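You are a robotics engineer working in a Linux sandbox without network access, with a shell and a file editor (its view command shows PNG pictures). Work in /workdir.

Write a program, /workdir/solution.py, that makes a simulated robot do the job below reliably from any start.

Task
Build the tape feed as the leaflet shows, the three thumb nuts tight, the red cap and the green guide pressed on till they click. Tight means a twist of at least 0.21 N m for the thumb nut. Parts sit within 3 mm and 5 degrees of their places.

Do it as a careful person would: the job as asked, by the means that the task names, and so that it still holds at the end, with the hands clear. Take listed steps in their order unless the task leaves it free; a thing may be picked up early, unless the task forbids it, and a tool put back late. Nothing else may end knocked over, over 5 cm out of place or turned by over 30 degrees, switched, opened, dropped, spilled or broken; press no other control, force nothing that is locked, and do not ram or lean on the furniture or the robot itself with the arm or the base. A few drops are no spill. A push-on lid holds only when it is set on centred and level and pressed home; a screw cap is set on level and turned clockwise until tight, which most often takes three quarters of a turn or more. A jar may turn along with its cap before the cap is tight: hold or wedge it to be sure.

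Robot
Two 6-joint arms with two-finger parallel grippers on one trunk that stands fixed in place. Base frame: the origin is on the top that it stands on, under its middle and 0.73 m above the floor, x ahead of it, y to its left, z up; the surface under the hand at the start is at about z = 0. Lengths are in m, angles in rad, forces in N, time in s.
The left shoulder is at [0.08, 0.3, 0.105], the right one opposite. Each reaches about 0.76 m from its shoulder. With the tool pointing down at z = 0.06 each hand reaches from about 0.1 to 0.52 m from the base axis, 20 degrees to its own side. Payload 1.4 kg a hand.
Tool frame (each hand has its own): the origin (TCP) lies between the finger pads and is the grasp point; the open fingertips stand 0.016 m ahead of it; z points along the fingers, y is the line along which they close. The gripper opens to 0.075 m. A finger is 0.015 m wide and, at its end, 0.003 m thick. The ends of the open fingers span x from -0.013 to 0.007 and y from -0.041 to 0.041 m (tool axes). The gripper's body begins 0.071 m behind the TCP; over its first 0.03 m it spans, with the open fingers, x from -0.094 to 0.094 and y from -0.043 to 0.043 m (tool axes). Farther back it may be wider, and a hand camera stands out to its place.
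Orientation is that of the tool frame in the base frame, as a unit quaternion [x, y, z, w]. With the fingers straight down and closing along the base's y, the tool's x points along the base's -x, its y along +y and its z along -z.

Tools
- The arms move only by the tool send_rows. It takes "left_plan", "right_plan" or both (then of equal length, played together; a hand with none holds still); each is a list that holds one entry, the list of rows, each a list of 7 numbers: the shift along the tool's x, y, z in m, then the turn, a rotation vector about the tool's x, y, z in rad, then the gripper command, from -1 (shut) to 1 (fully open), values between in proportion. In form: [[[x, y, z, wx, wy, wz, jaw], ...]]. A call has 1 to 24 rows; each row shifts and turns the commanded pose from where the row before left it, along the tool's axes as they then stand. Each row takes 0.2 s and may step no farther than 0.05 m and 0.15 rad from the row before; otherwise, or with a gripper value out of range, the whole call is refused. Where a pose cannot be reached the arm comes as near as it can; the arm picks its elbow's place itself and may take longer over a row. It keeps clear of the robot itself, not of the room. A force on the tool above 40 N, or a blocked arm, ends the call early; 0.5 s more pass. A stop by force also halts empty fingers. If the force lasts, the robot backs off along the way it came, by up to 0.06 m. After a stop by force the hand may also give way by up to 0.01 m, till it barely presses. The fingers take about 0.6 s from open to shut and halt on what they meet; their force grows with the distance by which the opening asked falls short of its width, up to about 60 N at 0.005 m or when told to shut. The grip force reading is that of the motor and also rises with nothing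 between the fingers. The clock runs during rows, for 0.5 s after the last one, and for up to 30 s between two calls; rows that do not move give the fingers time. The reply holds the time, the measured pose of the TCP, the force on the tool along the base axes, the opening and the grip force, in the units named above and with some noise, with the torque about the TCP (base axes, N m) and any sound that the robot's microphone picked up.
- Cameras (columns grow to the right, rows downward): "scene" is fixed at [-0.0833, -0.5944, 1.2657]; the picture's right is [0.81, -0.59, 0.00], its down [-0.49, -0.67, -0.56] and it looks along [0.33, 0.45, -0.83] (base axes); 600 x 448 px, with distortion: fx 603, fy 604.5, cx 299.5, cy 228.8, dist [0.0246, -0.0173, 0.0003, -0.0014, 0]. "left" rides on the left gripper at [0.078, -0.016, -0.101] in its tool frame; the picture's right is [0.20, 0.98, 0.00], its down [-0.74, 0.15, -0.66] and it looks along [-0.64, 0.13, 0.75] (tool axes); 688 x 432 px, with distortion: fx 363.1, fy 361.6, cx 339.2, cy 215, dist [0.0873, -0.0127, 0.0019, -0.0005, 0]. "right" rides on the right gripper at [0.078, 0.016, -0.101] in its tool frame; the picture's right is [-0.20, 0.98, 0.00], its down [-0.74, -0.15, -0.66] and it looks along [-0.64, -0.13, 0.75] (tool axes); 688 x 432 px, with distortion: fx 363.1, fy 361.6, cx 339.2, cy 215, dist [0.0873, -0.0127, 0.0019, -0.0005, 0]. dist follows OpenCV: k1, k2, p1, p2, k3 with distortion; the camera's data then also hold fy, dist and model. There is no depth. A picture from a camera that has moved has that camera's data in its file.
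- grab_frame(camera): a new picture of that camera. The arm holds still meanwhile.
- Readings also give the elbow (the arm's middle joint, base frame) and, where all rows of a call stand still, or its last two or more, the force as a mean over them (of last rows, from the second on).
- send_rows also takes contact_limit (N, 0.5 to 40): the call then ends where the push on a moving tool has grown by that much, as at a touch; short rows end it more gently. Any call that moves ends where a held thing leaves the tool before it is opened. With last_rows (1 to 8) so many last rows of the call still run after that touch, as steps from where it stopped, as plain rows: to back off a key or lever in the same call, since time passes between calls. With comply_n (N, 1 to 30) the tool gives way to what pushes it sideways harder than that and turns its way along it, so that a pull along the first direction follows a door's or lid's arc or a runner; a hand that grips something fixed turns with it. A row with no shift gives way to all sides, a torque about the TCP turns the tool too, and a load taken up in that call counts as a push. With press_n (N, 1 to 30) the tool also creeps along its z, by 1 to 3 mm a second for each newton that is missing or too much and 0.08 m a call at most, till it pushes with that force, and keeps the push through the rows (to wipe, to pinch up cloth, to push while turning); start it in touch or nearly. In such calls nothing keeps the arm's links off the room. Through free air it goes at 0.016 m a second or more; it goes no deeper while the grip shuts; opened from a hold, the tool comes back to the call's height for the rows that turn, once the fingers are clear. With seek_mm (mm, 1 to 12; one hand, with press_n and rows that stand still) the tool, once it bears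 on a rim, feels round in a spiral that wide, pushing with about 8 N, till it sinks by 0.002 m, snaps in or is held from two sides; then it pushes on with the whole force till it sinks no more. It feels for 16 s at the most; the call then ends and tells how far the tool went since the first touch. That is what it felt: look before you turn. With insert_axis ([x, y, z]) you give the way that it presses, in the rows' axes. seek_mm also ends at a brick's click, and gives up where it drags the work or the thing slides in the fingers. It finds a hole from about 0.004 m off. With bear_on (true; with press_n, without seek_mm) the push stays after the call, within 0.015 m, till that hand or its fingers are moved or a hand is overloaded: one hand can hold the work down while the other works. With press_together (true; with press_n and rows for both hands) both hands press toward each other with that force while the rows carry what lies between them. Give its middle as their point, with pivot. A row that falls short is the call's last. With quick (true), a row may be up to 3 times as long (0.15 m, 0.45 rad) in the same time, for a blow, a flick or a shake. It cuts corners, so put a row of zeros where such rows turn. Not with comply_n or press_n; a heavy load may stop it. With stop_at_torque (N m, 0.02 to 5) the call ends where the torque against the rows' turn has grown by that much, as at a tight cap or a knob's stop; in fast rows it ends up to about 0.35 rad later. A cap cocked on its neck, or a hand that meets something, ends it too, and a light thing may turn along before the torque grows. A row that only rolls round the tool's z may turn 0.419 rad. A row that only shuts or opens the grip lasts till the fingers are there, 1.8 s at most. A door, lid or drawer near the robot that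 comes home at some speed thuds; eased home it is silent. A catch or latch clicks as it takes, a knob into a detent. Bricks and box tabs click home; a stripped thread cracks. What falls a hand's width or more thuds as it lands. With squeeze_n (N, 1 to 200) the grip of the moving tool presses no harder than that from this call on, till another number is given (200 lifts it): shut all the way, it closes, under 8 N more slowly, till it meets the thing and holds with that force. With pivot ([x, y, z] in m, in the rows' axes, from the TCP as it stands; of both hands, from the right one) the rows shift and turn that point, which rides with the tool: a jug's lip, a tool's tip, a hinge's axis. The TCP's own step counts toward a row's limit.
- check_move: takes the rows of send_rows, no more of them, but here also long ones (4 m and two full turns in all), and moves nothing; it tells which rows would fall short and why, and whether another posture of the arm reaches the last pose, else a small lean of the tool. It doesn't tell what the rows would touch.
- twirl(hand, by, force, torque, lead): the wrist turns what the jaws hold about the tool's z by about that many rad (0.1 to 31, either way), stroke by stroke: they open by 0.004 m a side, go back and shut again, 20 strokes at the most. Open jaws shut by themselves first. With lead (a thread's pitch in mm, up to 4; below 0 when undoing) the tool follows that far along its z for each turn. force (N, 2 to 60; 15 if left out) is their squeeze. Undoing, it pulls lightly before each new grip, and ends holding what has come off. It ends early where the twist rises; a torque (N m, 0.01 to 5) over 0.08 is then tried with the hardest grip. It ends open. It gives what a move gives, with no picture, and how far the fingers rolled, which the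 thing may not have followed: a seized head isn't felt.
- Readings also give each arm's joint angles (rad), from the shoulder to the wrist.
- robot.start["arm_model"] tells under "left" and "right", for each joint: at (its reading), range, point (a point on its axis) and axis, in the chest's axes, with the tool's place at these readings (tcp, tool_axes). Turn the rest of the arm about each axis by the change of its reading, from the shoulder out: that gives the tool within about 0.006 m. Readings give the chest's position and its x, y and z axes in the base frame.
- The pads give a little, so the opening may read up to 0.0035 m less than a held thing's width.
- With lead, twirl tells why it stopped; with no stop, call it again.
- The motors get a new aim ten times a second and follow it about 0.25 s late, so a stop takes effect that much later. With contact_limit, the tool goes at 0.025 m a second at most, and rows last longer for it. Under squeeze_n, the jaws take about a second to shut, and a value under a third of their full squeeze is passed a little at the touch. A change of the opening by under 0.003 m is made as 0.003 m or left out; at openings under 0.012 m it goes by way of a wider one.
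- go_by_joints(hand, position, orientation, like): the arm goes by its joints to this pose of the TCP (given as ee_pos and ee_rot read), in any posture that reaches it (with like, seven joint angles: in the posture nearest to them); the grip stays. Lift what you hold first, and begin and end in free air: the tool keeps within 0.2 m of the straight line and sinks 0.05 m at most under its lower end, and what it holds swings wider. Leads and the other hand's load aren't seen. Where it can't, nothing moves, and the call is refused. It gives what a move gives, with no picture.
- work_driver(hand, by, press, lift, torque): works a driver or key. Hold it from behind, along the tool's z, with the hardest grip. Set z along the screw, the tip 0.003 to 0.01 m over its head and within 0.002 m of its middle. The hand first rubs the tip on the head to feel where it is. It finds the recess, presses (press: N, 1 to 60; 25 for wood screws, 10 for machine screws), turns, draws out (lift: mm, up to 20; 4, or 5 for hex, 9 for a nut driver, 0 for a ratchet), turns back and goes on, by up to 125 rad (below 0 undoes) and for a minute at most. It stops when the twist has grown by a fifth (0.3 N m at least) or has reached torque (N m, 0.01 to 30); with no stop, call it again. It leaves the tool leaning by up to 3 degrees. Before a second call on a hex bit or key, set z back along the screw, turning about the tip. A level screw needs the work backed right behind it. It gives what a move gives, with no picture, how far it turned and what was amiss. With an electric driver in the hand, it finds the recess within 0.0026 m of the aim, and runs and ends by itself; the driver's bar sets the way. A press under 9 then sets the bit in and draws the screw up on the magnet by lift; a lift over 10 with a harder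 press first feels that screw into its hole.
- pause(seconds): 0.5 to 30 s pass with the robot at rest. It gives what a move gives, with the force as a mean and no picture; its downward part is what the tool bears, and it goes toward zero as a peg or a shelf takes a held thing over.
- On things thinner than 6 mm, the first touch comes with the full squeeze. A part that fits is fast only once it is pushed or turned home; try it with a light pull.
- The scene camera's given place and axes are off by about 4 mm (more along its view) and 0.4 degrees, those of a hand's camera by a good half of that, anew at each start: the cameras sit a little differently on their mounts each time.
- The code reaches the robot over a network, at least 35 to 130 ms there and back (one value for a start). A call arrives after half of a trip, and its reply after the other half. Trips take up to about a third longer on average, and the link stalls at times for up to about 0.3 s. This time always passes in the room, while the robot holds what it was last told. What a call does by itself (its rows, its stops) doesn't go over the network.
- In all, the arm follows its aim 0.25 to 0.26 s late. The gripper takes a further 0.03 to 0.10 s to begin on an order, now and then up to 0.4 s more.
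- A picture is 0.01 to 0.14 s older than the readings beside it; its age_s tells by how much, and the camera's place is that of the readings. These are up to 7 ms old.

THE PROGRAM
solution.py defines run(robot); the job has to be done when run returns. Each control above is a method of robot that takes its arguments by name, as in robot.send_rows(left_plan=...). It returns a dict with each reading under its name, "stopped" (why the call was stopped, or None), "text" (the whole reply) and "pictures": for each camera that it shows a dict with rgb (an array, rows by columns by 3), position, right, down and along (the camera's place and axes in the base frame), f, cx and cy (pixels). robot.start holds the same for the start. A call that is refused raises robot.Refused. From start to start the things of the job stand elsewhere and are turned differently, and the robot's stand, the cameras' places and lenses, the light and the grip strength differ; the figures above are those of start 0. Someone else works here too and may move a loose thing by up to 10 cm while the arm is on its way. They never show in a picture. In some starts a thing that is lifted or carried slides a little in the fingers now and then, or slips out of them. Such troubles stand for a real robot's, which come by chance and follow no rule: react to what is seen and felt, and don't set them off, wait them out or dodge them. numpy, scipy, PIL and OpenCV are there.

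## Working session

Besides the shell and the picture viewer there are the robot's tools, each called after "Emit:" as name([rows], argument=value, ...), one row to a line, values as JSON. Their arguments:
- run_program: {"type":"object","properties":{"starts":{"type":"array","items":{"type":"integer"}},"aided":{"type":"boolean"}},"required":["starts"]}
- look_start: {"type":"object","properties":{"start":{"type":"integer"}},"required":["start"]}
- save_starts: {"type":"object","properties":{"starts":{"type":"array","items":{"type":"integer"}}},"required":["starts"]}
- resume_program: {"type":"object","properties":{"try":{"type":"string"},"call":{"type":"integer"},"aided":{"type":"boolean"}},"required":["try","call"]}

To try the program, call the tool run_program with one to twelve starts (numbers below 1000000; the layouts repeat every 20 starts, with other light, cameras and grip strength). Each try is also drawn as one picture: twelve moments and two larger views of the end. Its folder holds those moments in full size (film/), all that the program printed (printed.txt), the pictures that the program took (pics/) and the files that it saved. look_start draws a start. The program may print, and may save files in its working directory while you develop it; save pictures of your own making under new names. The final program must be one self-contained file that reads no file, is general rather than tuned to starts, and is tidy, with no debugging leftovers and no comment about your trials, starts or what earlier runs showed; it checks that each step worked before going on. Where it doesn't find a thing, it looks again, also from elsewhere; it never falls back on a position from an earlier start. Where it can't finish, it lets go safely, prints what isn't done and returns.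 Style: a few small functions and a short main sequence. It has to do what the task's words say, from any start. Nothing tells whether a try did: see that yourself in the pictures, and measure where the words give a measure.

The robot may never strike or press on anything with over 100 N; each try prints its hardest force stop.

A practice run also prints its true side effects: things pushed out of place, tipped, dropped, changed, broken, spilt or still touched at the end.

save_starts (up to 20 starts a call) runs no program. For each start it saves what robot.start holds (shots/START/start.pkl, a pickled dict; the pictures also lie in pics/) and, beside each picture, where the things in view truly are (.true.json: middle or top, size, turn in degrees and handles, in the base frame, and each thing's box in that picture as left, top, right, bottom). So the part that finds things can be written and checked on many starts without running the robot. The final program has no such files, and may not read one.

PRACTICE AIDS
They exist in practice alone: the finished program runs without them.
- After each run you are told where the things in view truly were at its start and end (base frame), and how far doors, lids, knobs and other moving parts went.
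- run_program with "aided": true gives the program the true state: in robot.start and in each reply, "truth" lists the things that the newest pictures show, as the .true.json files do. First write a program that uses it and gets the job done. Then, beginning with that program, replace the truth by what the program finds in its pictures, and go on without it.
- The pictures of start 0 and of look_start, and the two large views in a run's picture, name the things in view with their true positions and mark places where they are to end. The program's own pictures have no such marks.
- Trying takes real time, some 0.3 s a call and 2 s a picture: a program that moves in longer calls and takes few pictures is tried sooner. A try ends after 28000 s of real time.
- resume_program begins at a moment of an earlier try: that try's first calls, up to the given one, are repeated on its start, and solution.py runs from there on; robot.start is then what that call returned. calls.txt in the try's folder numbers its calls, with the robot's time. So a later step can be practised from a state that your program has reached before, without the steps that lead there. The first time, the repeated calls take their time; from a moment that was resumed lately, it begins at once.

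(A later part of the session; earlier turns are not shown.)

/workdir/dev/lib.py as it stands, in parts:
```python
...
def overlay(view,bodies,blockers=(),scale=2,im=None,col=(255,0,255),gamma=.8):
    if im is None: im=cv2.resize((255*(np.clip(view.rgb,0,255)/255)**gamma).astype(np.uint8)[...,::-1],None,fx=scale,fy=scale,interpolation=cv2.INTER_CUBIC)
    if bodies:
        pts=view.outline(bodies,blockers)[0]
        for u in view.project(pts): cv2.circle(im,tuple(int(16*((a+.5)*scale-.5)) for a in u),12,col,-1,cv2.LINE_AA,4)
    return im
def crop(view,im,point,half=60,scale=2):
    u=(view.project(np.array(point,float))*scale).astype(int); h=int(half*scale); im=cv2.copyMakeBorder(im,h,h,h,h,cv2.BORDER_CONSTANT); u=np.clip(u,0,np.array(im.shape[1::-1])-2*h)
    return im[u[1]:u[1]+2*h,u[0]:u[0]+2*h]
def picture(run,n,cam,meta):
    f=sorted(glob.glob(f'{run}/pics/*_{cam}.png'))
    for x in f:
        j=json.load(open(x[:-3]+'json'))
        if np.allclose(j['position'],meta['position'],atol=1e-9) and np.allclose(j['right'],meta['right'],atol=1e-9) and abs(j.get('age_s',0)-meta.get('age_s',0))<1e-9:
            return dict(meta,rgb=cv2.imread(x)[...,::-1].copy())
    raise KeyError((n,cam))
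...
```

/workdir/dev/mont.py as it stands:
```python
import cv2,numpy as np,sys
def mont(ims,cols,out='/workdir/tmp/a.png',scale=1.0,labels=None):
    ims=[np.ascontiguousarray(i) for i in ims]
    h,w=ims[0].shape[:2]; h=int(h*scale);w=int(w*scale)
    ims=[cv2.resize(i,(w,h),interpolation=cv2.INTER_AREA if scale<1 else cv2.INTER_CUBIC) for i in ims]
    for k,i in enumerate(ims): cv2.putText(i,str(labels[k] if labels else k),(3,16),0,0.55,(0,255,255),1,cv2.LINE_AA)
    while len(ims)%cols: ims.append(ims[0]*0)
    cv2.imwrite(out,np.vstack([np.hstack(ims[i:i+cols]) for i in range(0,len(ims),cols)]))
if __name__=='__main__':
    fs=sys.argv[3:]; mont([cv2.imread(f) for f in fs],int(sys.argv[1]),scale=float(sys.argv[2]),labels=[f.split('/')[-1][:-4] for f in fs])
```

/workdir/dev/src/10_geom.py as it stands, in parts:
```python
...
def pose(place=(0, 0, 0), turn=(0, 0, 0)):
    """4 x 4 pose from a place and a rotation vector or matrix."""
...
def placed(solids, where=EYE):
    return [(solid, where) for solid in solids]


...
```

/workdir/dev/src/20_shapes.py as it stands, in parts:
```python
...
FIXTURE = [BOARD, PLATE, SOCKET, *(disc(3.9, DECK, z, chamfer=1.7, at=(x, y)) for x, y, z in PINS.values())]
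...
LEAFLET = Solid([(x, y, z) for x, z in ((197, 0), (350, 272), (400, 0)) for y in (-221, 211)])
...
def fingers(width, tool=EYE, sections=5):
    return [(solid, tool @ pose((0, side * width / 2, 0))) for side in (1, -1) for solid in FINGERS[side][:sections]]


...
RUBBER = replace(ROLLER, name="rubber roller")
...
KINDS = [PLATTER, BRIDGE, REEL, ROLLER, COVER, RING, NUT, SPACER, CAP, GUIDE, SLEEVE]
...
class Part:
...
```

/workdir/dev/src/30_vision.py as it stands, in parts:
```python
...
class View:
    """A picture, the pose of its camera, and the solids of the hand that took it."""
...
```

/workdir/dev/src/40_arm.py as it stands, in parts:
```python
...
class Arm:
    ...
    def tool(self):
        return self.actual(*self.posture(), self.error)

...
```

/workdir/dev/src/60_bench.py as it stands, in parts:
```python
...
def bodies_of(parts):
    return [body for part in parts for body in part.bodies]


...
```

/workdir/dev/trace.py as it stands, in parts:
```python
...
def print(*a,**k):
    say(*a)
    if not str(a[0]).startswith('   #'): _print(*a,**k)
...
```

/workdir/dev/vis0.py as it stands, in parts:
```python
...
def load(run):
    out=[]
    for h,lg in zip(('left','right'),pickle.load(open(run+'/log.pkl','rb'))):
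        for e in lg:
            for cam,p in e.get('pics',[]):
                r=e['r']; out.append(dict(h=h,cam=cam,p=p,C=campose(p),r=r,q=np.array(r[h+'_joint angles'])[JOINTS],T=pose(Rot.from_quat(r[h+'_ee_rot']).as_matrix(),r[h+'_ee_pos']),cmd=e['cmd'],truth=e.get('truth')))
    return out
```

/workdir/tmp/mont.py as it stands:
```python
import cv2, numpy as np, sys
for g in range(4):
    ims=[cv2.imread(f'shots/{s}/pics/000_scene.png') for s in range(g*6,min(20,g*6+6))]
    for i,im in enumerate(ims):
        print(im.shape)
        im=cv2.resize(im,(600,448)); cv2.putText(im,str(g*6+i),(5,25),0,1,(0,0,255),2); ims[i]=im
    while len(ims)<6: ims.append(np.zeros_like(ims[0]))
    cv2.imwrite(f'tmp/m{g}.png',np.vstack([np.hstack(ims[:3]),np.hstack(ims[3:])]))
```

```bash
cd /workdir; cat dev/src/80_skills.py dev/src/90_main.py dev/dbg.py dev/trace.py; tail -n +200 runs/013_start0/log.txt; ls runs/013_start0 runs/013_start0/film
```

```text
# ---------------------------------------------------------------- handling


class Setback(Exception):
    """A step did not work; it is planned anew from what is seen."""


def travel(bench, arm, goal):
    """Takes a hand to a pose, on the shortest of several paths that clears everything."""
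    if bench.working is not arm:
        park(bench, bench.working)
        bench.working = arm
    if arm.astray:
        arm.reset()
    terrain, start, end = bench.terrain(), arm.tool, arm.joints(goal)

    def risk(aims):
        total = 0
        for a, b in zip([arm.q, *aims], aims):
            count = int(np.abs(b - a).max() / 0.06) + 1
            for q in np.linspace(b, a, count, endpoint=False):
                tool = arm.actual(q, 0, arm.error)
                room = min([headroom(terrain, tool, q[5], max(arm.jaw, arm.width), 6)]
                           + [terrain.headroom(carry(part.pose, part.kind.skin[::3]), 8) for part in arm.held(tool)])
                total += (1 + 2000 * max(0.012 - room, 0)) * np.abs(b - a).max() / count
        return total

    paths = []
    for level in (0.1, 0.13, 0.17):
        up, over = (arm.joints(raised(tool, max(level - tool[2, 3], 0))) for tool in (start, goal))
        drawn_in = [np.r_[q[0], arm.overview(0)[1:4], q[4:]] for q in (up, over)]
        paths += [[up, up, over, over, end], [up, *drawn_in, over, over, end]]
    arm.play(min(paths, key=risk))


def park(bench, arm):
    arm.jaw = 0
    travel(bench, arm, arm.actual(arm.overview(70), 0, arm.error))


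def fetch(bench, move):
    """Picks the part up, if it still lies as planned."""
    arm, part, pick = move.arm, move.part, move.pick
    arm.jaw = pick.opening
    for again in range(3):
        planned = part.pose
        travel(bench, arm, raised(planned @ pick.grasp, 0.045))
        bench.review(bench.look(arm))
        off = twist(planned, part.pose)
        if part not in bench.loose or part.kind is not move.seat.kind or norm(off[:3]) > 0.012 or norm(off[3:]) > 12 * DEG:
            raise Setback("does not lie as expected")
        if norm(off[:3]) < 4 * MM:
            break
    goal = part.pose @ pick.grasp
    lift = -headroom(bench.terrain(), goal, arm.q[5], pick.opening)
    if lift > 5 * MM:
        raise Setback("has no room round it")
    goal = raised(goal, max(lift, 0))
    arm.settle(raised(goal, 0.03), 1.2 * MM)
    arm.slide(goal, raised(goal, 0.03), pace=0.4)
    pad = part.pose @ pick.grasp @ PAD
    slip = twist(pad, arm.tool @ PAD) * (1, 0, 1, 0, 1, 0)
    arm.grip(0, squeeze_n=SQUEEZE)
    bench.loose.remove(part)
    arm.kind, arm.hold = part.kind, PAD @ inv(pad @ step(slip)) @ part.pose
    if holding(arm):
        arm.slide(raised(arm.tool, 0.03), pace=0.5)
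    if not holding(arm):
        let_go(arm, 0.045)
        raise Setback("was not gripped")


SQUEEZE = 30


def holding(arm):
    return abs(arm.width - arm.kind.width * MM + MM) < 3 * MM


def let_go(arm, rise):
    arm.grip(max(arm.width, arm.kind.width * MM) + LET_GO)
    arm.kind, arm.bias = None, np.zeros(6)
    arm.slide(raised(arm.tool, rise), pace=0.5)


def spot_in_hand(arm, view):
    """The pose in which the view shows the held part between the fingers."""
    frame = view.tool @ PAD

    def fitted(start, spread):
        part = Part(arm.kind, frame @ step(np.array(start)) @ inv(PAD) @ arm.hold)
        match = fit(part.bodies, frame, spread, view)
        return match.support, match.shift, inv(view.tool) @ frame @ step(match.shift) @ inv(frame) @ part.pose

    support, shift, hold = fitted(np.zeros(6), spread_of((1, 0.3, 0.8), (1, 3, 1)))
    arm.seen = support, shift
    return hold


def line_up(bench, arm, seat, grasp):
    """Brings the held part just over its pin; returns the tool's pose at which it would be seated."""
    turn = grasp @ arm.hold
    turn = max(seat.kind.alike, key=lambda like: np.trace(like.T @ turn))
    goal = seat.pose @ turn @ inv(arm.hold)
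    travel(bench, arm, raised(goal, seat.depth + 0.022))
    for gap in (0.006, 0.003):
        if not holding(arm):
            let_go(arm, 0.01)
            raise Setback("has slipped out")
        goal = seat.pose @ turn @ inv(spot_in_hand(arm, bench.look(arm, arm.held(arm.tool))))
        arm.settle(raised(goal, seat.depth + gap), gap / 6)
    return goal


def lower(arm, goal, high, low):
    """Lowers the held part slowly; tells whether it got there."""
    arm.slide(raised(goal, low), raised(goal, high), pace=0.1 if high - low < 0.015 else 0.3)
    return (arm.tool - goal)[2, 3] < low + 3 * MM


def push(arm, force, rows=2, **options):
    return arm.send([np.zeros(6)] * rows, press_n=force, insert_axis=(-arm.tool[2, :3]).tolist(), **options)


def install(bench, move):
    arm, seat = move.arm, move.seat
    goal = line_up(bench, arm, seat, move.put.grasp)
    entered = max(seat.depth - 8 * MM, move.put.lift)
    if seat.kind is NUT:
        lower(arm, goal, seat.depth + 0.003, seat.depth - 0.003)
        arm.twirl()
    else:
        if not lower(arm, goal, seat.depth + 0.003, entered):
            push(arm, 6, seek_mm=4)
            goal = raised(arm.tool, (goal - arm.tool)[2, 3])
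        if seat.kind in (GUIDE, CAP):
            push(arm, 28, rows=10)
        else:
            lower(arm, goal, entered, move.put.lift)
    let_go(arm, seat.depth + 0.03 - move.put.lift)
    part = Part(seat.kind, seat.pose)
    view = bench.look(arm, [part])
    match = fit(part.bodies, seat.pose, spread_of((1.5, 1.5, 4), 1), view, placed(FIXTURE) + bodies_of(bench.built))
    bench.checked = match
    bench.built.append(part)


def set_aside(bench, move):
    arm, seat = move.arm, move.seat
    goal = raised(seat.pose @ move.put.grasp, move.put.lift)
    travel(bench, arm, raised(goal, 0.03))
    bench.look(arm, arm.held(arm.tool))
    arm.settle(raised(goal, 0.02), 2 * MM)
    lower(arm, goal, 0.02, 0)
    let_go(arm, 0.045)
    bench.loose.append(Part(seat.kind, seat.pose, 0.6))


# ---------------------------------------------------------------- the job


def on(pin, kind, foot):
    x, y, top = PINS[pin]
    return Seat(kind, pose(np.array([x, y, foot]) * MM) @ inv(kind.foot), (top - foot) * MM)


ROLLER_PINS, PILLARS = ("far pin", "middle pin", "near pin"), ("far pillar", "near pillar")
LEAFLET_STEPS = [
    [*(on(pin, SPACER, DECK) for pin in ROLLER_PINS), on("spindle", RING, DECK)],
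    [on("spindle", PLATTER, DECK + 10)],
    [on("spindle", REEL, DECK + 13)],
    [on("spindle", COVER, DECK + 20)],
    [on("middle pin", RUBBER, DECK + 10), on("far pin", ROLLER, DECK + 10), on("near pin", ROLLER, DECK + 10)],
    [on(pin, SLEEVE, DECK) for pin in PILLARS],
    [Seat(BRIDGE, pose((0, -0.048, (DECK + 42) * MM)), (PINS["far pillar"][2] - DECK - 38) * MM)],
    [on("spindle", NUT, DECK + 49), *(on(pin, NUT, DECK + 46) for pin in PILLARS)],
    [Seat(GUIDE, pose((0, -0.152, (DECK + 19.5) * MM)), 10 * MM), on("middle pin", CAP, DECK + 46)],
]


def fill(bench, seats):
    """Fills the seats of one step of the leaflet."""
    seats = list(seats)
    for _ in range(8 * len(seats)):
        if not seats:
            break
        seat = next((seat for seat in seats if any(part.kind is seat.kind for part in bench.loose)), seats[0])
        moves = [plan(bench, part, seat) for part in bench.loose if part.kind is seat.kind]
        move = min(filter(None, moves), key=lambda move: move.cost, default=None)
        if not move:
            print("no way", seat.kind.name)
            return False
        try:
            fetch(bench, move)
            if move.seat is seat:
                install(bench, move)
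                seats.remove(seat)
            else:
                set_aside(bench, move)
        except Setback as setback:
            print(f"The {seat.kind.name} {setback}.")
    return not seats


def run(robot):
    bench = Bench(robot)
    for seats in LEAFLET_STEPS:
        if not fill(bench, seats):
            break
    park(bench, bench.working)

# ================= development only
import pickle, time, os, sys
np.set_printoptions(precision=1,suppress=True,linewidth=200)
class Rec:
    def __init__(s,robot): s._r=robot; s.start=robot.start; s.Refused=robot.Refused; s.log=[]; s.n=0; s.verbose=True
    def __getattr__(s,name):
        def call(**kw):
            s.n+=1
            try: r=getattr(s._r,name)(**kw)
            except s.Refused as e: s.log.append((name,kw,str(e))); print('   #%d %s REFUSED %s'%(s.n,name,e)); raise
            s.log.append((name,kw,{k:({c:{a:b for a,b in p.items() if a!='rgb'} for c,p in v.items()} if k=='pictures' else v) for k,v in r.items()}))
            extra={k:v for k,v in r.items() if v and not k.startswith(('left_','right_','chest','left joints','right joints')) and k not in('t','text','pictures','truth','arm_model')}
            if extra and s.verbose: print('   #%d %s'%(s.n,name),extra)
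            return r
        return call
    def save(s): pickle.dump(({k:v for k,v in s.start.items()},s.log),open('rec.pkl','wb'))
REC=None
def overlay(view,bodies,blockers=(),scale=2,im=None,col=(255,0,255),gamma=.8):
    if im is None: im=cv2.resize((255*(np.clip(view.rgb,0,255)/255)**gamma).astype(np.uint8)[...,::-1],None,fx=scale,fy=scale,interpolation=cv2.INTER_CUBIC)
    if bodies:
        pts=view.outline(bodies,blockers)[0]
        for u in view.project(pts): cv2.circle(im,tuple(int(16*((a+.5)*scale-.5)) for a in u),10,col,-1,cv2.LINE_AA,4)
    return im
def shot(view,bodies,tag=''):
    os.makedirs('dbg',exist_ok=True); cv2.imwrite('dbg/%03d_%s.jpg'%(REC.n,tag.replace(' ','_')),overlay(view,bodies)[:720])

# ---- tracing (development only)
import io
class _P(pickle.Pickler):
    def persistent_id(s,o):
        if isinstance(o,Kind): return ('k',o.name)
        if isinstance(o,Rec): return ('r',)
        if isinstance(o,Terrain): return ('t',)
        if o is LEAFLET: return ('l',)
class _U(pickle.Unpickler):
    def find_class(s,m,n): return globals()[n] if n in('Bench','Arm','Chain','Part','Solid','Match','Seat') else super().find_class(m,n)
    def persistent_load(s,p): return {k.name:k for k in KINDS+[RUBBER]}[p[1]] if p[0]=='k' else REC if p[0]=='r' else LEAFLET if p[0]=='l' else None
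def _plain(b): return dict(arms=[{**a.__dict__,'chain':a.chain.__dict__,'reply':None} for a in b.arms],working=b.arms.index(b.working),feet=b.fixed[-1][1],loose=[(p.kind,p.pose,p.score) for p in b.loose],built=[(p.kind,p.pose) for p in b.built])
def _unplain(d):
    b=Bench.__new__(Bench); b.arms=[]
    for x in d['arms']:
        a=Arm.__new__(Arm); a.__dict__.update(x); a.chain=Chain.__new__(Chain); a.chain.__dict__.update(x['chain']); b.arms.append(a)
    b.working=b.arms[d['working']]; b.loose=[Part(*x) for x in d['loose']]; b.built=[Part(*x) for x in d['built']]
    b.fixed=placed([LEAFLET])+placed(FEET,d['feet']); b.ground=Terrain(placed(FIXTURE+STAND)+b.fixed); return b
def dumps(o): f=io.BytesIO(); _P(f).dump(o); return f.getvalue()
def loads(b): return _U(io.BytesIO(b)).load()
STATES={}; VIEWS=[]; LOG=[]; N0=0
def say(*a): LOG.append(' '.join(map(str,a)))
def mm(v): return np.round(np.array(v)*1000,1)
def wrap(owner,name,before=None,after=None):
    f=globals()[name] if owner is None else getattr(owner,name)
    def g(*a,**k):
        if before: before(*a,**k)
        r=f(*a,**k)
        if after: after(r,*a,**k)
        return r
    globals().__setitem__(name,g) if owner is None else setattr(owner,name,g)
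def _desc(m):
    def st(P,s):
        T=P@s.grasp; h=np.arctan2(-T[1,0],-T[0,0]); return 'at %s yaw %.0f lean %.0f lift %.1f op %.0f sl %.2f'%(mm(P[:2,3]).round(),h/DEG,np.arccos(-T[2,2])/DEG,s.lift*1000,s.opening*1000,m.arm.chain.slack(m.arm.rough_joints(T)))
    return '%s cost %.1f %s %s | %s %s'%(m.part.kind.name,m.cost,m.arm.side,st(m.part.pose,m.pick),st(m.seat.pose,m.put),'' if m.seat.depth else 'SPARE')
def _fetch(b,m): STATES[REC.n]=dumps(_plain(b)); say('#%d t%.0f'%(REC.n,m.arm.reply['t']),_desc(m)); m.was=m.part.pose
wrap(None,'fetch',_fetch,lambda r,b,m: say('  gripped: moved',mm(twist(m.was,m.part.pose)[:3]),'score %.2f'%m.part.score,'w %.1f'%(m.arm.width*1000),'hold-nominal',mm(twist(inv(m.pick.grasp),m.arm.hold)[:3])))
def _look(v,b,arm,held=()):
    VIEWS.append(dumps(dict(n=REC.n,side=arm.side,tool=v.tool,camera=v.camera,read=v.read,width=v.width,posture=v.posture,gain=arm.gain,loose=[(p.kind,p.pose) for p in b.loose],built=[(p.kind,p.pose) for p in b.built],held=[(p.kind,p.pose) for p in held])))
wrap(Bench,'look',None,_look)
wrap(Arm,'align',None,lambda m,arm,v,*a: say('  #%d align'%REC.n,mm(m.shift),'sup %.2f len %.0f'%(m.support,m.length)))
wrap(None,'spot_in_hand',None,lambda h,arm,v: (say('     in hand',mm(arm.seen[1][:3]),np.round(arm.seen[1][3:]/DEG,1),'sup %.2f'%arm.seen[0]),VIEWS.append(dumps({**loads(VIEWS.pop()),'held':[(arm.kind,v.tool@h)]}))))
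wrap(Arm,'settle',lambda arm,*a:setattr(arm,'n0',REC.n),lambda r,arm,g,*a: say('     settle x%d'%(REC.n-arm.n0),mm((arm.tool-g)[:3,3]),'bias',mm(arm.bias)))
wrap(None,'lower',None,lambda r,arm,g,hi,lo: say('  #%d lower to %.1f'%(REC.n,lo*1000),r,mm((arm.tool-raised(g,lo))[:3,3]),'F',arm.reply.get(arm.side+'_mean force',arm.reply[arm.side+'_wrist_force']),'w %.1f'%(arm.width*1000)))
wrap(None,'push',lambda arm,*a,**k:setattr(arm,'t0',arm.tool),lambda r,arm,*a,**k: say('  #%d push'%REC.n,a,k,mm((arm.tool-arm.t0)[:3,3]),'F',arm.reply[arm.side+'_wrist_force']))
wrap(Arm,'twirl',lambda arm,*a,**k:setattr(arm,'t0',arm.tool),lambda r,arm,*a,**k: say('  #%d twirl'%REC.n,mm((arm.tool-arm.t0)[:3,3]),'t',arm.reply['t']))
wrap(None,'install',None,lambda r,b,m: say('  seated',mm(b.checked.shift[:3]),np.round(b.checked.shift[3:]/DEG,1),'sup %.2f'%b.checked.support))
_print=print
def print(*a,**k):
    say(*a)
    if not str(a[0]).startswith('   #'): _print(*a,**k)
_run=run
def run(robot):
    global REC; REC=robot=Rec(robot); t0=time.process_time()
    try:
        if RESUME:
            st=pickle.load(open(RESUME[0]+'/states.pkl','rb')); REC.n=RESUME[1]; b=_unplain(loads(st[RESUME[1]]))
            for a in b.arms: a.note(robot.start) if a.side+'_ee_pos' in robot.start else setattr(a,'reply',robot.start)
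            resumed(b)
        else: _run(robot)
    finally:
        robot.save(); pickle.dump(STATES,open('states.pkl','wb')); pickle.dump(VIEWS,open('views.pkl','wb')); say('cpu %.0f'%(time.process_time()-t0)); open('log.txt','w').write('\n'.join(LOG)+'\n')
def resumed(b):
    for seats in LEAFLET_STEPS:
        todo=[s for s in seats if not any(p.kind is s.kind and norm(p.place-s.pose[:3,3])<.006 for p in b.built)]
        if not fill(b,todo): break
    park(b,b.working)
RESUME=None
  #301 align [ 0.5 -0.2  0.2  1.4  2.7  0.6] sup 0.73 len 1126
     settle x4 [ 0.2 -0.   1. ] bias [-0.7 -1.6 -0.7  0.5 -0.7  2.1]
  gripped: moved [ 0.1 -0.9  0.3] score 0.79 w 43.9 hold-nominal [-0.  -0.1 -1. ]
  #310 align [ 0.  -0.2  0.2 -0.1 -1.1  0.8] sup 0.90 len 656
     in hand [-0.6  0.   0.5] [-0.4  0.1 -0.1] sup 0.92
     settle x3 [-0.5 -0.8 -0.3] bias [  0.7  -9.9 -11.8  -1.    3.8   1.6]
  #314 align [-0.1 -0.2  0.1  1.  -1.2  0.5] sup 0.84 len 952
     in hand [-0.4  0.   0.4] [-0.5 -1.7 -0.2] sup 0.90
     settle x4 [ 0.1 -0.3 -1. ] bias [ -0.1 -11.7  -8.2  -0.7   4.5   3.1]
  #319 lower to 9.9 True [-0.7 -0.8  0.3] F [0.73, 0.84, -1.34] w 43.9
  #320 lower to 0.0 True [-0.3 -1.1  0.4] F [2.07, 2.66, 0.37] w 43.9
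  #323 align [-0.4 -0.2  0.   0.  -1.3  0.1] sup 0.81 len 1636
  seated [ 0.2 -1.2  0. ] [ 0.9 -0.4 -0.1] sup 0.95
#323 t474 thumb nut cost 0.4 left at [110. -94.] yaw 75 lean 0 lift 0.0 op 45 sl 0.24 | at [  0. 108.] yaw 90 lean 0 lift 0.0 op 36 sl 0.32 
  #327 align [ 0.5 -0.6  0.5 -0.6 -1.2 -1.9] sup 0.54 len 2155
The thumb nut does not lie as expected.
#327 t692 thumb nut cost 0.2 left at [109. -90.] yaw 74 lean 0 lift 0.0 op 45 sl 0.26 | at [  0. 108.] yaw 60 lean 0 lift 0.0 op 36 sl 0.31 
  #329 align [-0.1 -0.1  0.1 -0.5 -0.3 -0.3] sup 0.47 len 2159
     settle x5 [-1.8 -0.2 -2.3] bias [ -8.7  10.6 -50.8  20.4   4.6  -2.4]
  gripped: moved [ 0.   0.4 -0.3] score 0.91 w 28.1 hold-nominal [ 0.4  1.3 -3.6]
  #339 align [-1.1  0.1 -0.3  0.5 -1.6 -0.5] sup 0.74 len 1768
     in hand [-1.3  0.1 -0.8] [-0.2 -3.1 -0. ] sup 0.59
     settle x4 [ 0.2 -0.1  0. ] bias [ -4.4   8.1 -34.6   8.5  -6.6   0.7]
  #344 align [ 0.6 -0.2  0.1  0.3  0.3  0.6] sup 0.74 len 1782
     in hand [-1.2  0.1 -0.8] [-0.  -2.7 -0. ] sup 0.58
     settle x4 [ 0.2 -0.3 -0.1] bias [ -3.2   8.6 -34.2   8.4  -8.6   3.1]
  #349 lower to 7.2 True [-0.8 -0.5  1.2] F [1.27, 0.46, 0.62] w 28.1
   #350 twirl {'stopped': 'the grip shut on nothing', 'fingers rolled': 2.967, 'strokes': 2}
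  #350 twirl [ 2.6  1.7 -4.7] t 762.7
  #353 align [-0.4  0.3 -0.1 -0.3 -0.7  0.1] sup 0.88 len 1436
  seated [0. 0. 0.] [0. 0. 0.] sup 0.00
#353 t766 thumb nut cost 0.3 left at [149. 370.] yaw 136 lean 0 lift 0.0 op 45 sl 0.21 | at [ 0. 22.] yaw 60 lean 0 lift 0.0 op 36 sl 0.31 
  #356 align [ 0.4  0.1  0.5 -1.8 -0.3  0.2] sup 0.84 len 224
     settle x1 [-0.1 -0.8 -2.1] bias [-0.3 -1.7 -1.2  0.8  0.5  1.8]
  gripped: moved [ 0.5  0.8 -0. ] score 0.81 w 28.1 hold-nominal [ 0.1 -0.1  1.6]
  #362 align [-0.6  0.1 -0.2 -0.9 -0.1 -0.3] sup 0.82 len 1933
     in hand [0.3 0.  0.4] [ 0.2  2.2 -0. ] sup 0.80
     settle x1 [0.4 0.7 0.2] bias [ 0.7 -2.7  0.4 -0.6  0.8  2.1]
  #364 align [-0.4 -0.1 -0.  -0.   0.2 -0.3] sup 0.77 len 1864
     in hand [0.3 0.  0.4] [ 0.1  2.1 -0. ] sup 0.81
     settle x3 [ 0.1 -0.4  0.5] bias [ 1.1 -4.4 -2.1 -1.4 -0.6  2.2]
  #368 lower to 6.9 True [ 0.4 -0.   1.2] F [1.74, -0.61, 3.25] w 28.1
   #369 twirl {'fingers rolled': 9.599, 'strokes': 4}
  #369 twirl [ 0.1  1.9 -6.4] t 853.8
  #372 align [-0.2  0.5 -0.   0.5 -1.1  1.1] sup 0.84 len 2040
  seated [-0.3 -0.7  5.3] [-0.2 -0.1  0. ] sup 0.73
no way thumb nut
cpu 68
runs/013_start0:
calls.txt
film
film.png
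log.txt
pics
printed.txt
rec.pkl
solution.py
states.pkl
views.pkl

runs/013_start0/film:
00_0s.png
01_34s.png
02_72s.png
03_108s.png
04_142s.png
05_203s.png
06_258s.png
07_357s.png
08_444s.png
09_622s.png
10_730s.png
11_867s.png
```

View /workdir/runs/013_start0/film.png

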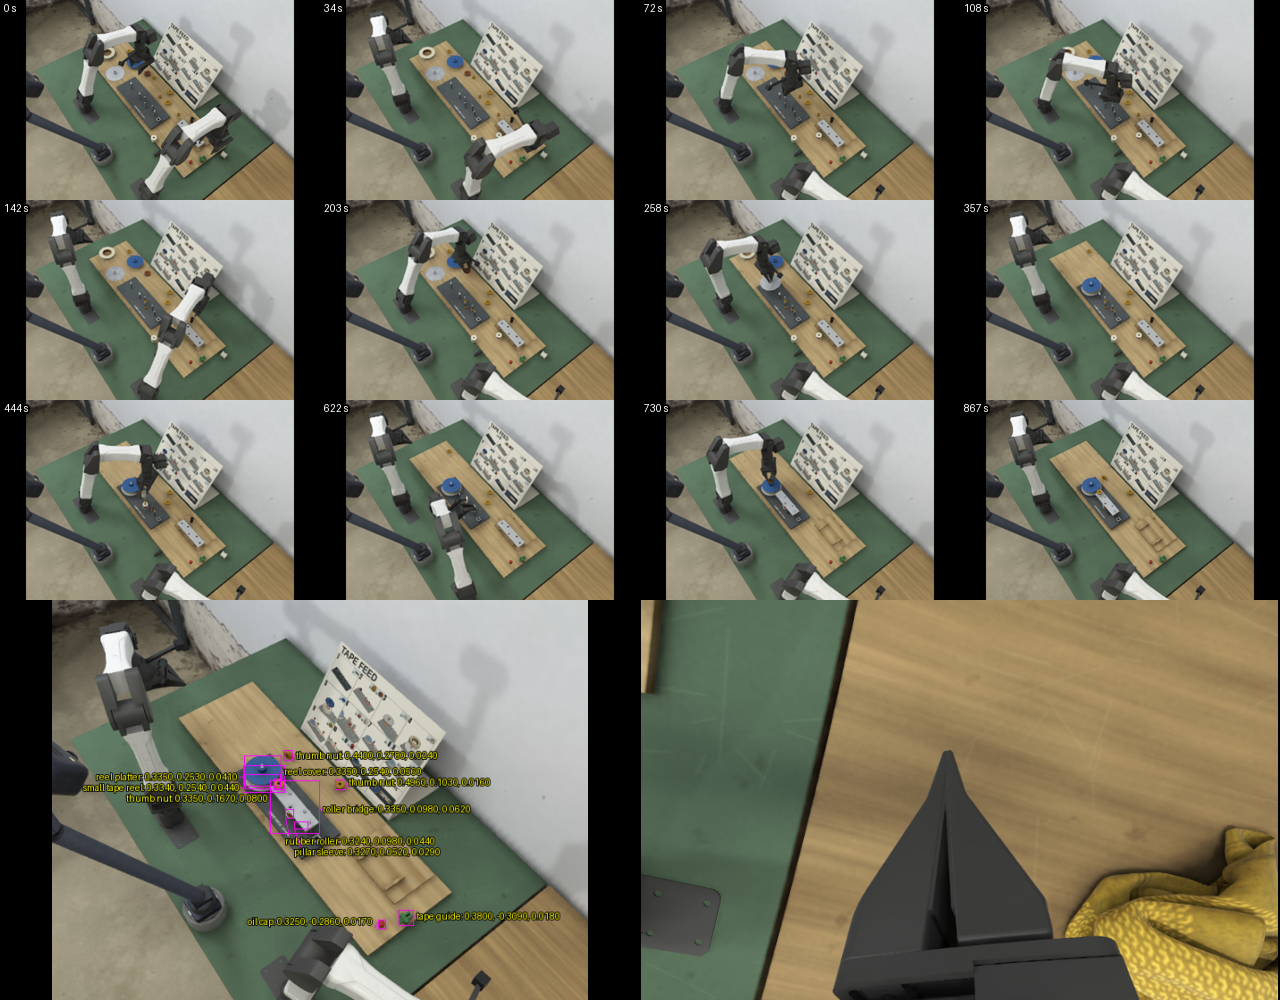

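```bash
cd /workdir; cat dev/lib.py; python3 - <<'E'
import pickle
s,log=pickle.load(open('runs/013_start0/rec.pkl','rb'))
for i in (199,200,273,274,294,295,349,350,368,369):
    n,kw,r=log[i-1]; print(i,n,{k:v for k,v in kw.items() if 'plan' not in k}); print(r['text'][:1500]); print()
E
ls runs/013_start0/pics | head -80 | tr '\n' ' '
```

```text
import glob,pickle,sys,json,os,time
sys.path.insert(0,'/workdir/dev')
for _f in sorted(glob.glob('/workdir/dev/src/*.py')): exec(compile(open(_f).read(),_f,'exec'))
from mont import mont
np.set_printoptions(precision=2,suppress=True,linewidth=200)
def overlay(view,bodies,blockers=(),scale=2,im=None,col=(255,0,255),gamma=.8):
    if im is None: im=cv2.resize((255*(np.clip(view.rgb,0,255)/255)**gamma).astype(np.uint8)[...,::-1],None,fx=scale,fy=scale,interpolation=cv2.INTER_CUBIC)
    if bodies:
        pts=view.outline(bodies,blockers)[0]
        for u in view.project(pts): cv2.circle(im,tuple(int(16*((a+.5)*scale-.5)) for a in u),12,col,-1,cv2.LINE_AA,4)
    return im
def crop(view,im,point,half=60,scale=2):
    u=(view.project(np.array(point,float))*scale).astype(int); h=int(half*scale); im=cv2.copyMakeBorder(im,h,h,h,h,cv2.BORDER_CONSTANT); u=np.clip(u,0,np.array(im.shape[1::-1])-2*h)
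    return im[u[1]:u[1]+2*h,u[0]:u[0]+2*h]
def picture(run,n,cam,meta):
    f=sorted(glob.glob(f'{run}/pics/*_{cam}.png'))
    for x in f:
        j=json.load(open(x[:-3]+'json'))
        if np.allclose(j['position'],meta['position'],atol=1e-9) and np.allclose(j['right'],meta['right'],atol=1e-9) and abs(j.get('age_s',0)-meta.get('age_s',0))<1e-9:
            return dict(meta,rgb=cv2.imread(x)[...,::-1].copy())
    raise KeyError((n,cam))
class EndOfLog(Exception): pass
class Replay:
    class Refused(Exception): pass
    def __init__(s,run):
        s.run=run; s.start,s.log=pickle.load(open(run+'/rec.pkl','rb')); s.n=0
    def __getattr__(s,name):
        def call(**kw):
            if s.n>=len(s.log): raise EndOfLog()
            nm,k0,r=s.log[s.n]; s.n+=1
            if nm!=name: raise EndOfLog(f'diverged at {s.n}: {name} vs {nm}')
            if isinstance(r,str): raise s.Refused(r)
            if name=='grab_frame': r=dict(r,pictures={c:picture(s.run,s.n,c,m) for c,m in r['pictures'].items()})
            return r
        return call
    def truth(s):
        out=[]
        for r in [s.start]+[l[2] for l in s.log if not isinstance(l[2],str)]:
            for t in r.get('truth') or []:
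                if not any(o['name']==t['name'] and norm(np.subtract(o['centre'],t['centre']))<.005 for o in out): out.append(t)
        return out
def logged_views(run):
    """arms, [(arm, view)] from a recorded run, without running the program."""
    rb=Replay(run); arms={h:Arm(rb,h) for h in('left','right')}; out=[]
    while rb.n<len(rb.log):
        name,kw,r=rb.log[rb.n]
        if name=='grab_frame': a=arms[kw['camera']]; v=a.snap(); v.n=rb.n; out.append((a,v)); continue
        rb.n+=1
        if isinstance(r,str): continue
        for h,a in arms.items():
            a.note(r)
            if name=='go_by_joints' and kw['hand']==h: a.command=a.chain.joints(pose(kw['position'],Rotation.from_quat(kw['orientation']).as_matrix()))
            elif name=='send_rows' and h+'_plan' in kw:
                T=a.chain.forward(a.command)
                for row in kw[h+'_plan'][0]: T=T@step(np.array(row[:6]))
                a.command=a.chain.joints(T)
                if np.abs(a.command-a.q).max()>.04: a.command=a.q
    return rb,arms,out
SURVEYS=sorted(['/workdir/runs/010_start21']+glob.glob('/workdir/runs/01[12]_*'),key=lambda r:r[-2:])
def survey_data(n):
    F,F0,V,T=pickle.load(open(f'/workdir/tmp/survey{n}.pkl','rb'))
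    for v in V: v.rgb=v.rgb.astype(np.float32)
    return F,F0,V,T
199 send_rows {}
t: 394.4
left_ee_pos: [0.2765, 0.5574, 0.1864]
left_ee_rot: [0.935, -0.253, 0.246, -0.026]
left_wrist_force: [0.5, -0.8, -0.2]
left_mean force: [-0.05, -0.51, -0.42]
left_torque: [-0.02, 0.01, 0.0]
left_width: 0.0007
left_grip_force: 0.0
left_joint angles: [-1.225, 0.115, 0.0, 1.62, 1.304, 1.08, 1.414]
left_elbow: [0.0768, 0.3469, 0.3669]
right_ee_pos: [0.3212, 0.1007, 0.1083]
right_ee_rot: [0.495, 0.86, 0.075, -0.093]
right_wrist_force: [1.6, 1.5, 1.1]
right_mean force: [2.13, 1.81, 1.64]
right_torque: [-0.04, 0.0, 0.03]
right_width: 0.0288
right_grip_force: 27.5
right_joint angles: [0.833, 0.663, 0.0, 1.068, 1.302, 1.358, 1.89]
right_elbow: [0.1829, -0.1651, 0.3129]
right joints allow a turn about the tool's z of: [0.0, -1.047]
chest position: [-0.0001, -0.0001, 0.1051]
chest axes: [[1.0, 0.0, 0.0], [0.0, 1.0, 0.0], [0.0, 0.0, 1.0]]

200 send_rows {'press_n': 6, 'insert_axis': [-0.20148550764996503, -0.02075146256157878, 0.9792716512840505], 'seek_mm': 4}
t: 399.9
left_ee_pos: [0.2766, 0.5573, 0.1865]
left_ee_rot: [0.935, -0.254, 0.246, -0.026]
left_wrist_force: [0.1, -0.3, 0.1]
left_mean force: [-0.24, -0.84, -0.25]
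left_torque: [-0.01, -0.05, 0.03]
left_width: 0.0007
left_grip_force: 0.1
left_joint angles: [-1.225, 0.115, 0.0, 1.62, 1.306, 1.082, 1.414]
left_elbow: [0.0768, 0.3469, 0.3669]
right_ee_pos: [0.3211, 0.1008, 0.0663]
right_ee_rot: [0.495, 0.86, 0.079, -0.093]
right_wrist_force: [0.2, 0.1, 0.5]
right_mean force: [1.08, 0.59, 2.55]
right_torque: [-0.03, 0.0, 0.01]
right_width: 0.0288
right_grip_force: 28.3
right_joint angles: [0.833, 0.654, 0.0, 1.25, 1.121, 1.354, 1.89]
right_elbow: [0.1818, -0.166, 0.3141]
right joints allow a turn about the tool's z of: [0.0, -4.014]
the right tool went since the first touch: [0.0001, -0.0004, -0.0414]
chest position: [-0.0001, -0.0001, 0.1051]
chest axes: [[1.0, 0.0, 0.0], [0.0, 1.0, 0.0], [0.0, 0.0, 1.0]]
stopped in row 2 (right hand): it sank and bears again, or is held from two sides; the commanded pose is now the measured one

273 send_rows {}
t: 553.0
left_ee_pos: [0.275, 0.557, 0.184]
left_ee_rot: [0.936, -0.254, 0.243, -0.024]
left_wrist_force: [-0.4, 0.5, 0.2]
left_mean force: [0.33, 0.49, 0.23]
left_torque: [0.02, -0.01, 0.01]
left_width: 0.0004
left_grip_force: 0.1
left_joint angles: [-1.227, 0.117, 0.0, 1.625, 1.306, 1.086, 1.407]
left_elbow: [0.0771, 0.348, 0.3669]
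right_ee_pos: [0.3333, 0.1692, 0.1205]
right_ee_rot: [-0.58, 0.749, 0.2, 0.252]
right_wrist_force: [1.2, 1.8, 1.9]
right_mean force: [1.84, 2.96, 3.16]
right_torque: [-0.05, 0.03, -0.03]
right_width: 0.0151
right_grip_force: 29.4
right_joint angles: [1.004, 0.679, 0.0, 1.019, 0.815, 1.374, -0.25]
right_elbow: [0.16, -0.1429, 0.3111]
right joints allow a turn about the tool's z of: [2.269, -1.745]
chest position: [-0.0001, -0.0001, 0.1051]
chest axes: [[1.0, 0.0, 0.0], [0.0, 1.0, 0.0], [0.0, 0.0, 1.0]]

274 send_rows {'press_n': 6, 'insert_axis': [0.5801160101397408, 0.004305001075724199, 0.8145224869488172], 'seek_mm': 4}
t: 565.4
left_ee_pos: [0.275, 0.5568, 0.1841]
left_ee_rot: [0.936, -0.255, 0.243, -0.024]
left_wrist_force: [-1.2, -0.3, 0.3]
left_mean force: [0.13, 0.55, 0.14]
left_torque: [-0.02, 0.0, -0.04]
left_width: 0.0004
left_grip_force: 0.1
left_joint angles: [-1.227, 0.117, 0.0, 1.625, 1.306, 1.084, 1.407]
left_elbow: [0.0771, 0.348, 0.3669]
right_ee_pos: [0.3358, 0.1766, 0.0658]
right_ee_rot: [-0.579, 0.741, 0.206, 0.272]
right_wrist_force: [-0.5, 0.6, -0.7]
right_mean force: [0.11, -0.25, 4.97]
right_torque: [0.0, 0.02, 0.02]
right_width: 0.0151
right_grip_force: 29.5
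right_joint angles: [1.009, 0.672, 0.0, 1.269, 0.529, 1.381, -0.251]
right_elbow: [0.158, -0.1438, 0.3121]
right joints allow a turn about the tool's z of: [2.269, -1.745]
the right tool went since the first touch: [0.0031, 0.0058, -0.0551]
chest position: [-0.0001, -0.0001, 0.1051]
chest axes: [[1.0, 0.0, 0.0], [0.0, 1.0, 0.0], [0.0, 0.0, 1.0]]
stopped in row 2 (right hand): it sank and bears again, or is held from two sides; the commanded pose is now the measured one

294 send_rows {'press_n': 6, 'insert_axis': [-0.7721166219102236, 0.010071878964931662, 0.635401038261711], 'seek_mm': 4}
t: 622.2
left_ee_pos: [0.275, 0.5568, 0.1841]
left_ee_rot: [0.936, -0.255, 0.243, -0.025]
left_wrist_force: [0.2, -0.2, 0.3]
left_mean force: [0.04, 0.01, 0.06]
left_torque: [-0.02, -0.03, 0.0]
left_width: 0.0004
left_grip_force: 0.0
left_joint angles: [-1.227, 0.117, 0.0, 1.625, 1.306, 1.084, 1.407]
left_elbow: [0.0771, 0.348, 0.3669]
right_ee_pos: [0.3182, 0.0364, 0.1121]
right_ee_rot: [0.88, -0.121, 0.459, 0.033]
right_wrist_force: [-0.3, 0.5, 8.0]
right_mean force: [-1.96, 0.06, 6.62]
right_torque: [-0.08, -0.01, -0.03]
right_width: 0.014
right_grip_force: 29.1
right_joint angles: [1.306, 0.494, 0.0, 1.689, 0.878, 2.524, -1.606]
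right_elbow: [0.0979, -0.16, 0.3382]
right joints allow a turn about the tool's z of: [3.84, -0.349]
the right tool went since the first touch: [-0.001, -0.0003, -0.0005]
chest position: [-0.0001, -0.0001, 0.1051]
chest axes: [[1.0, 0.0, 0.0001], [0.0, 1.0, 0.0], [-0.0001, 0.0, 1.0]]

295 send_rows {}
t: 624.8
left_ee_pos: [0.275, 0.5568, 0.1841]
left_ee_rot: [0.936, -0.255, 0.243, -0.025]
left_wrist_force: [-0.6, -0.4, -0.4]
left_mean force: [0.04, -0.17, 0.15]
left_torque: [-0.03, 0.0, -0.01]
left_width: 0.0004
left_grip_force: 0.1
left_joint angles: [-1.227, 0.117, 0.0, 1.625, 1.306, 1.084, 1.407]
left_elbow: [0.0771, 0.348, 0.3669]
right_ee_pos: [0.3135, 0.0374, 0.106]
right_ee_rot: [0.837, -0.117, 0.533, 0.04]
right_wrist_force: [-5.1, -3.3, 17.7]
right_mean force: [-5.33, -3.38, 18.96]
right_torque: [-0.26, -0.03, -0.08]
right_width: 0.014
right_grip_force: 29.4
right_joint angles: [1.339, 0.559, 0.0, 1.737, 0.805, 2.698, -1.552]
right_elbow: [0.0971, -0.1441, 0.329]
right joints allow a turn about the tool's z of: [3.665, -0.349]
chest position: [-0.0001, -0.0001, 0.1051]
chest axes: [[1.0, 0.0, 0.0002], [0.0, 1.0, 0.0], [-0.0002, 0.0, 1.0]]

349 send_rows {}
t: 738.7
left_ee_pos: [0.3336, 0.2517, 0.1002]
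left_ee_rot: [-0.503, 0.864, -0.004, -0.031]
left_wrist_force: [0.7, -0.1, 0.2]
left_mean force: [1.27, 0.46, 0.62]
left_torque: [0.04, 0.0, -0.03]
left_width: 0.0281
left_grip_force: 28.7
left_joint angles: [0.012, 0.138, 0.0, 1.789, 1.264, 1.532, 1.066]
left_elbow: [0.1159, 0.2992, 0.367]
right_ee_pos: [0.2779, -0.5594, 0.1818]
right_ee_rot: [0.935, 0.253, 0.248, 0.023]
right_wrist_force: [0.1, -0.8, -0.2]
right_mean force: [0.1, -0.68, 0.17]
right_torque: [0.0, -0.01, 0.03]
right_width: 0.0
right_grip_force: 15.9
right_joint angles: [-1.227, 0.129, 0.0, 1.625, 1.293, 1.075, 1.41]
right_elbow: [0.078, -0.3509, 0.367]
left joints allow a turn about the tool's z of: [3.316, -0.873]
chest position: [-0.0001, -0.0001, 0.1051]
chest axes: [[1.0, 0.0, 0.0], [0.0, 1.0, 0.0], [0.0, 0.0, 1.0]]

350 twirl {'hand': 'left', 'by': 31, 'force': 15, 'torque': 0.3, 'lead': 1.25}
t: 762.7
left_ee_pos: [0.3361, 0.2528, 0.0954]
left_ee_rot: [-0.58, 0.814, -0.009, -0.034]
left_wrist_force: [0.8, 0.2, 0.2]
left_mean force: [0.91, 0.13, 0.41]
left_torque: [0.04, -0.01, -0.01]
left_width: 0.0
left_grip_force: 19.9
left_joint angles: [-0.01, 0.119, 0.0, 1.831, 1.237, 1.517, 1.227]
left_elbow: [0.111, 0.3009, 0.367]
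right_ee_pos: [0.2778, -0.5592, 0.182]
right_ee_rot: [0.935, 0.253, 0.249, 0.023]
right_wrist_force: [0.0, -0.7, -0.3]
right_mean force: [0.11, -0.63, 0.02]
right_torque: [0.03, 0.0, 0.01]
right_width: 0.0
right_grip_force: 16.7
right_joint angles: [-1.227, 0.127, 0.0, 1.627, 1.293, 1.073, 1.412]
right_elbow: [0.078, -0.3509, 0.367]
chest position: [-0.0001, -0.0001, 0.1051]
chest axes: [[1.0, 0.0, 0.0], [0.0, 1.0, 0.0], [0.0, 0.0, 1.0]]
fingers rolled: 2.967
strokes: 2
stopped: the grip shut on nothing

368 send_rows {}
t: 794.6
left_ee_pos: [0.3367, 0.1688, 0.0933]
left_ee_rot: [-0.504, 0.864, 0.015, 0.009]
left_wrist_force: [0.8, 0.4, 3.1]
left_mean force: [1.74, -0.61, 3.25]
left_torque: [0.01, 0.07, 0.02]
left_width: 0.0281
left_grip_force: 28.8
left_joint angles: [0.321, 0.171, 0.0, 1.761, 1.22, 1.606, 1.377]
left_elbow: [0.1209, 0.28, 0.365]
right_ee_pos: [0.2778, -0.5589, 0.1824]
right_ee_rot: [0.935, 0.253, 0.249, 0.023]
right_wrist_force: [0.9, -1.6, 0.6]
right_mean force: [0.12, -0.34, -0.09]
right_torque: [0.0, 0.02, -0.01]
right_width: 0.0
right_grip_force: 16.4
right_joint angles: [-1.227, 0.127, 0.0, 1.627, 1.293, 1.073, 1.412]
right_elbow: [0.0779, -0.3501, 0.3671]
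left joints allow a turn about the tool's z of: [3.665, -0.524]
chest position: [-0.0001, -0.0001, 0.1051]
chest axes: [[1.0, 0.0, 0.0], [0.0, 1.0, 0.0], [0.0, 0.0, 1.0]]

369 twirl {'hand': 'left', 'by': 31, 'force': 15, 'torque': 0.3, 'lead': 1.25}
t: 853.8
left_ee_pos: [0.3353, 0.1696, 0.0872]
left_ee_rot: [0.888, 0.46, 0.001, -0.019]
left_wrist_force: [-0.2, 0.6, 0.5]
left_mean force: [0.62, -0.4, 0.17]
left_torque: [-0.02, 0.07, -0.01]
left_width: 0.0749
left_grip_force: 0.0
left_joint angles: [0.599, 0.148, 0.0, 1.82, 1.206, 1.592, -1.585]
left_elbow: [0.109, 0.2671, 0.3661]
right_ee_pos: [0.2778, -0.5586, 0.1828]
right_ee_rot: [0.935, 0.253, 0.249, 0.023]
right_wrist_force: [0.6, 0.2, 0.4]
right_mean force: [0.11, -0.38, 0.12]
right_torque: [-0.02, 0.01, 0.0]
right_width: 0.0
right_grip_force: 15.9
right_joint angles: [-1.227, 0.126, 0.0, 1.627, 1.293, 1.073, 1.412]
right_elbow: [0.0779, -0.3501, 0.3671]
chest position: [-0.0001, -0.0001, 0.1051]
chest axes: [[1.0, 0.0, 0.0], [0.0, 1.0, 0.0], [0.0, 0.0, 1.0]]
fingers rolled: 9.599
strokes: 4

000_left.json 000_left.png 000_right.json 000_right.png 000_scene.json 000_scene.png 008_left.json 008_left.png 010_left.json 010_left.png 013_left.json 013_left.png 015_left.json 015_left.png 017_left.json 017_left.png 020_left.json 020_left.png 022_left.json 022_left.png 026_right.json 026_right.png 028_right.json 028_right.png 031_right.json 031_right.png 033_right.json 033_right.png 035_right.json 035_right.png 041_left.json 041_left.png 049_left.json 049_left.png 051_left.json 051_left.png 062_left.json 062_left.png 065_left.json 065_left.png 073_left.json 073_left.png 076_left.json 076_left.png 086_left.json 086_left.png 093_right.json 093_right.png 102_right.json 102_right.png 104_right.json 104_right.png 116_right.json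 116_right.png 121_left.json 121_left.png 129_left.json 129_left.png 131_left.json 131_left.png 141_left.json 141_left.png 144_left.json 144_left.png 150_left.json 150_left.png 155_left.json 155_left.png 166_left.json 166_left.png 169_left.json 169_left.png 179_left.json 179_left.png 181_left.json 181_left.png 192_left.json 192_left.png 194_left.json 194_left.png 
```

```bash
cd /workdir; cat >> dev/lib.py <<'E'
import io
class _U(pickle.Unpickler):
    def find_class(s,m,n): return globals()[n] if n in('Bench','Arm','Chain','Part','Solid','Match','Seat') else super().find_class(m,n)
    def persistent_load(s,p): return {k.name:k for k in KINDS+[RUBBER]}[p[1]] if p[0]=='k' else LEAFLET if p[0]=='l' else None
def loads(b): return _U(io.BytesIO(b)).load()
def run_views(run,which=None):
    """{call number: View} of a traced run, with .loose/.built/.held parts"""
    start,log=pickle.load(open(run+'/rec.pkl','rb')); out={}
    metas=[(r['pictures'],) for n,k,r in log if n=='grab_frame']
    for b in pickle.load(open(run+'/views.pkl','rb')):
        d=loads(b)
        if which is not None and d['n'] not in which: continue
        meta=next(m[d['side']] for m, in metas if d['side'] in m and norm(np.array(m[d['side']]['position'])-d['read'][:3,3])<1e-9)
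        v=View(picture(run,d['n'],d['side'],meta),d['gain']); v.camera,v.tool,v.width,v.posture,v.side,v.n=d['camera'],d['tool'],d['width'],d['posture'],d['side'],d['n']
        v.hand=fingers(v.width,v.tool)
        for k in('loose','built','held'): setattr(v,k,[Part(*x) for x in d[k]])
        out[d['n']]=v
    return out
E
cat > dev/sv.py <<'E'
# usage: sv.py run half scale n n n ...  -> tmp/a.png crops round the tool's pad (half=0: whole picture)
from lib import *
run=glob.glob('/workdir/runs/'+sys.argv[1]+'*')[0]; half=int(sys.argv[2]); sc=float(sys.argv[3]); ns=[int(a) for a in sys.argv[4:]]
V=run_views(run,ns); ims=[]
for n in ns:
    v=V[n]; allb=placed(FIXTURE)+bodies_of(v.built)
    im=overlay(v,allb if not os.environ.get('NO') else [],bodies_of(v.held+v.loose),scale=sc,col=(255,255,0),gamma=.7)
    if not os.environ.get('NO'): overlay(v,bodies_of(v.held+v.loose),allb,scale=sc,im=im)
    if half: im=crop(v,im,(v.tool@pose((0,0,float(os.environ.get('Z',.025)))))[:3,3],half,sc).copy()
    cv2.putText(im,str(n),(5,20),0,.7,(0,0,255),2); ims.append(im)
cols=max(1,min(len(ims),1500//ims[0].shape[1]))
while len(ims)%cols: ims.append(np.zeros_like(ims[0]))
cv2.imwrite('/workdir/tmp/a.png',np.vstack([np.hstack(ims[i:i+cols]) for i in range(0,len(ims),cols)]))
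E
cd dev; python3 sv.py 013 90 2.5 263 267 278 281 288 290
```

```text
(no output)
```

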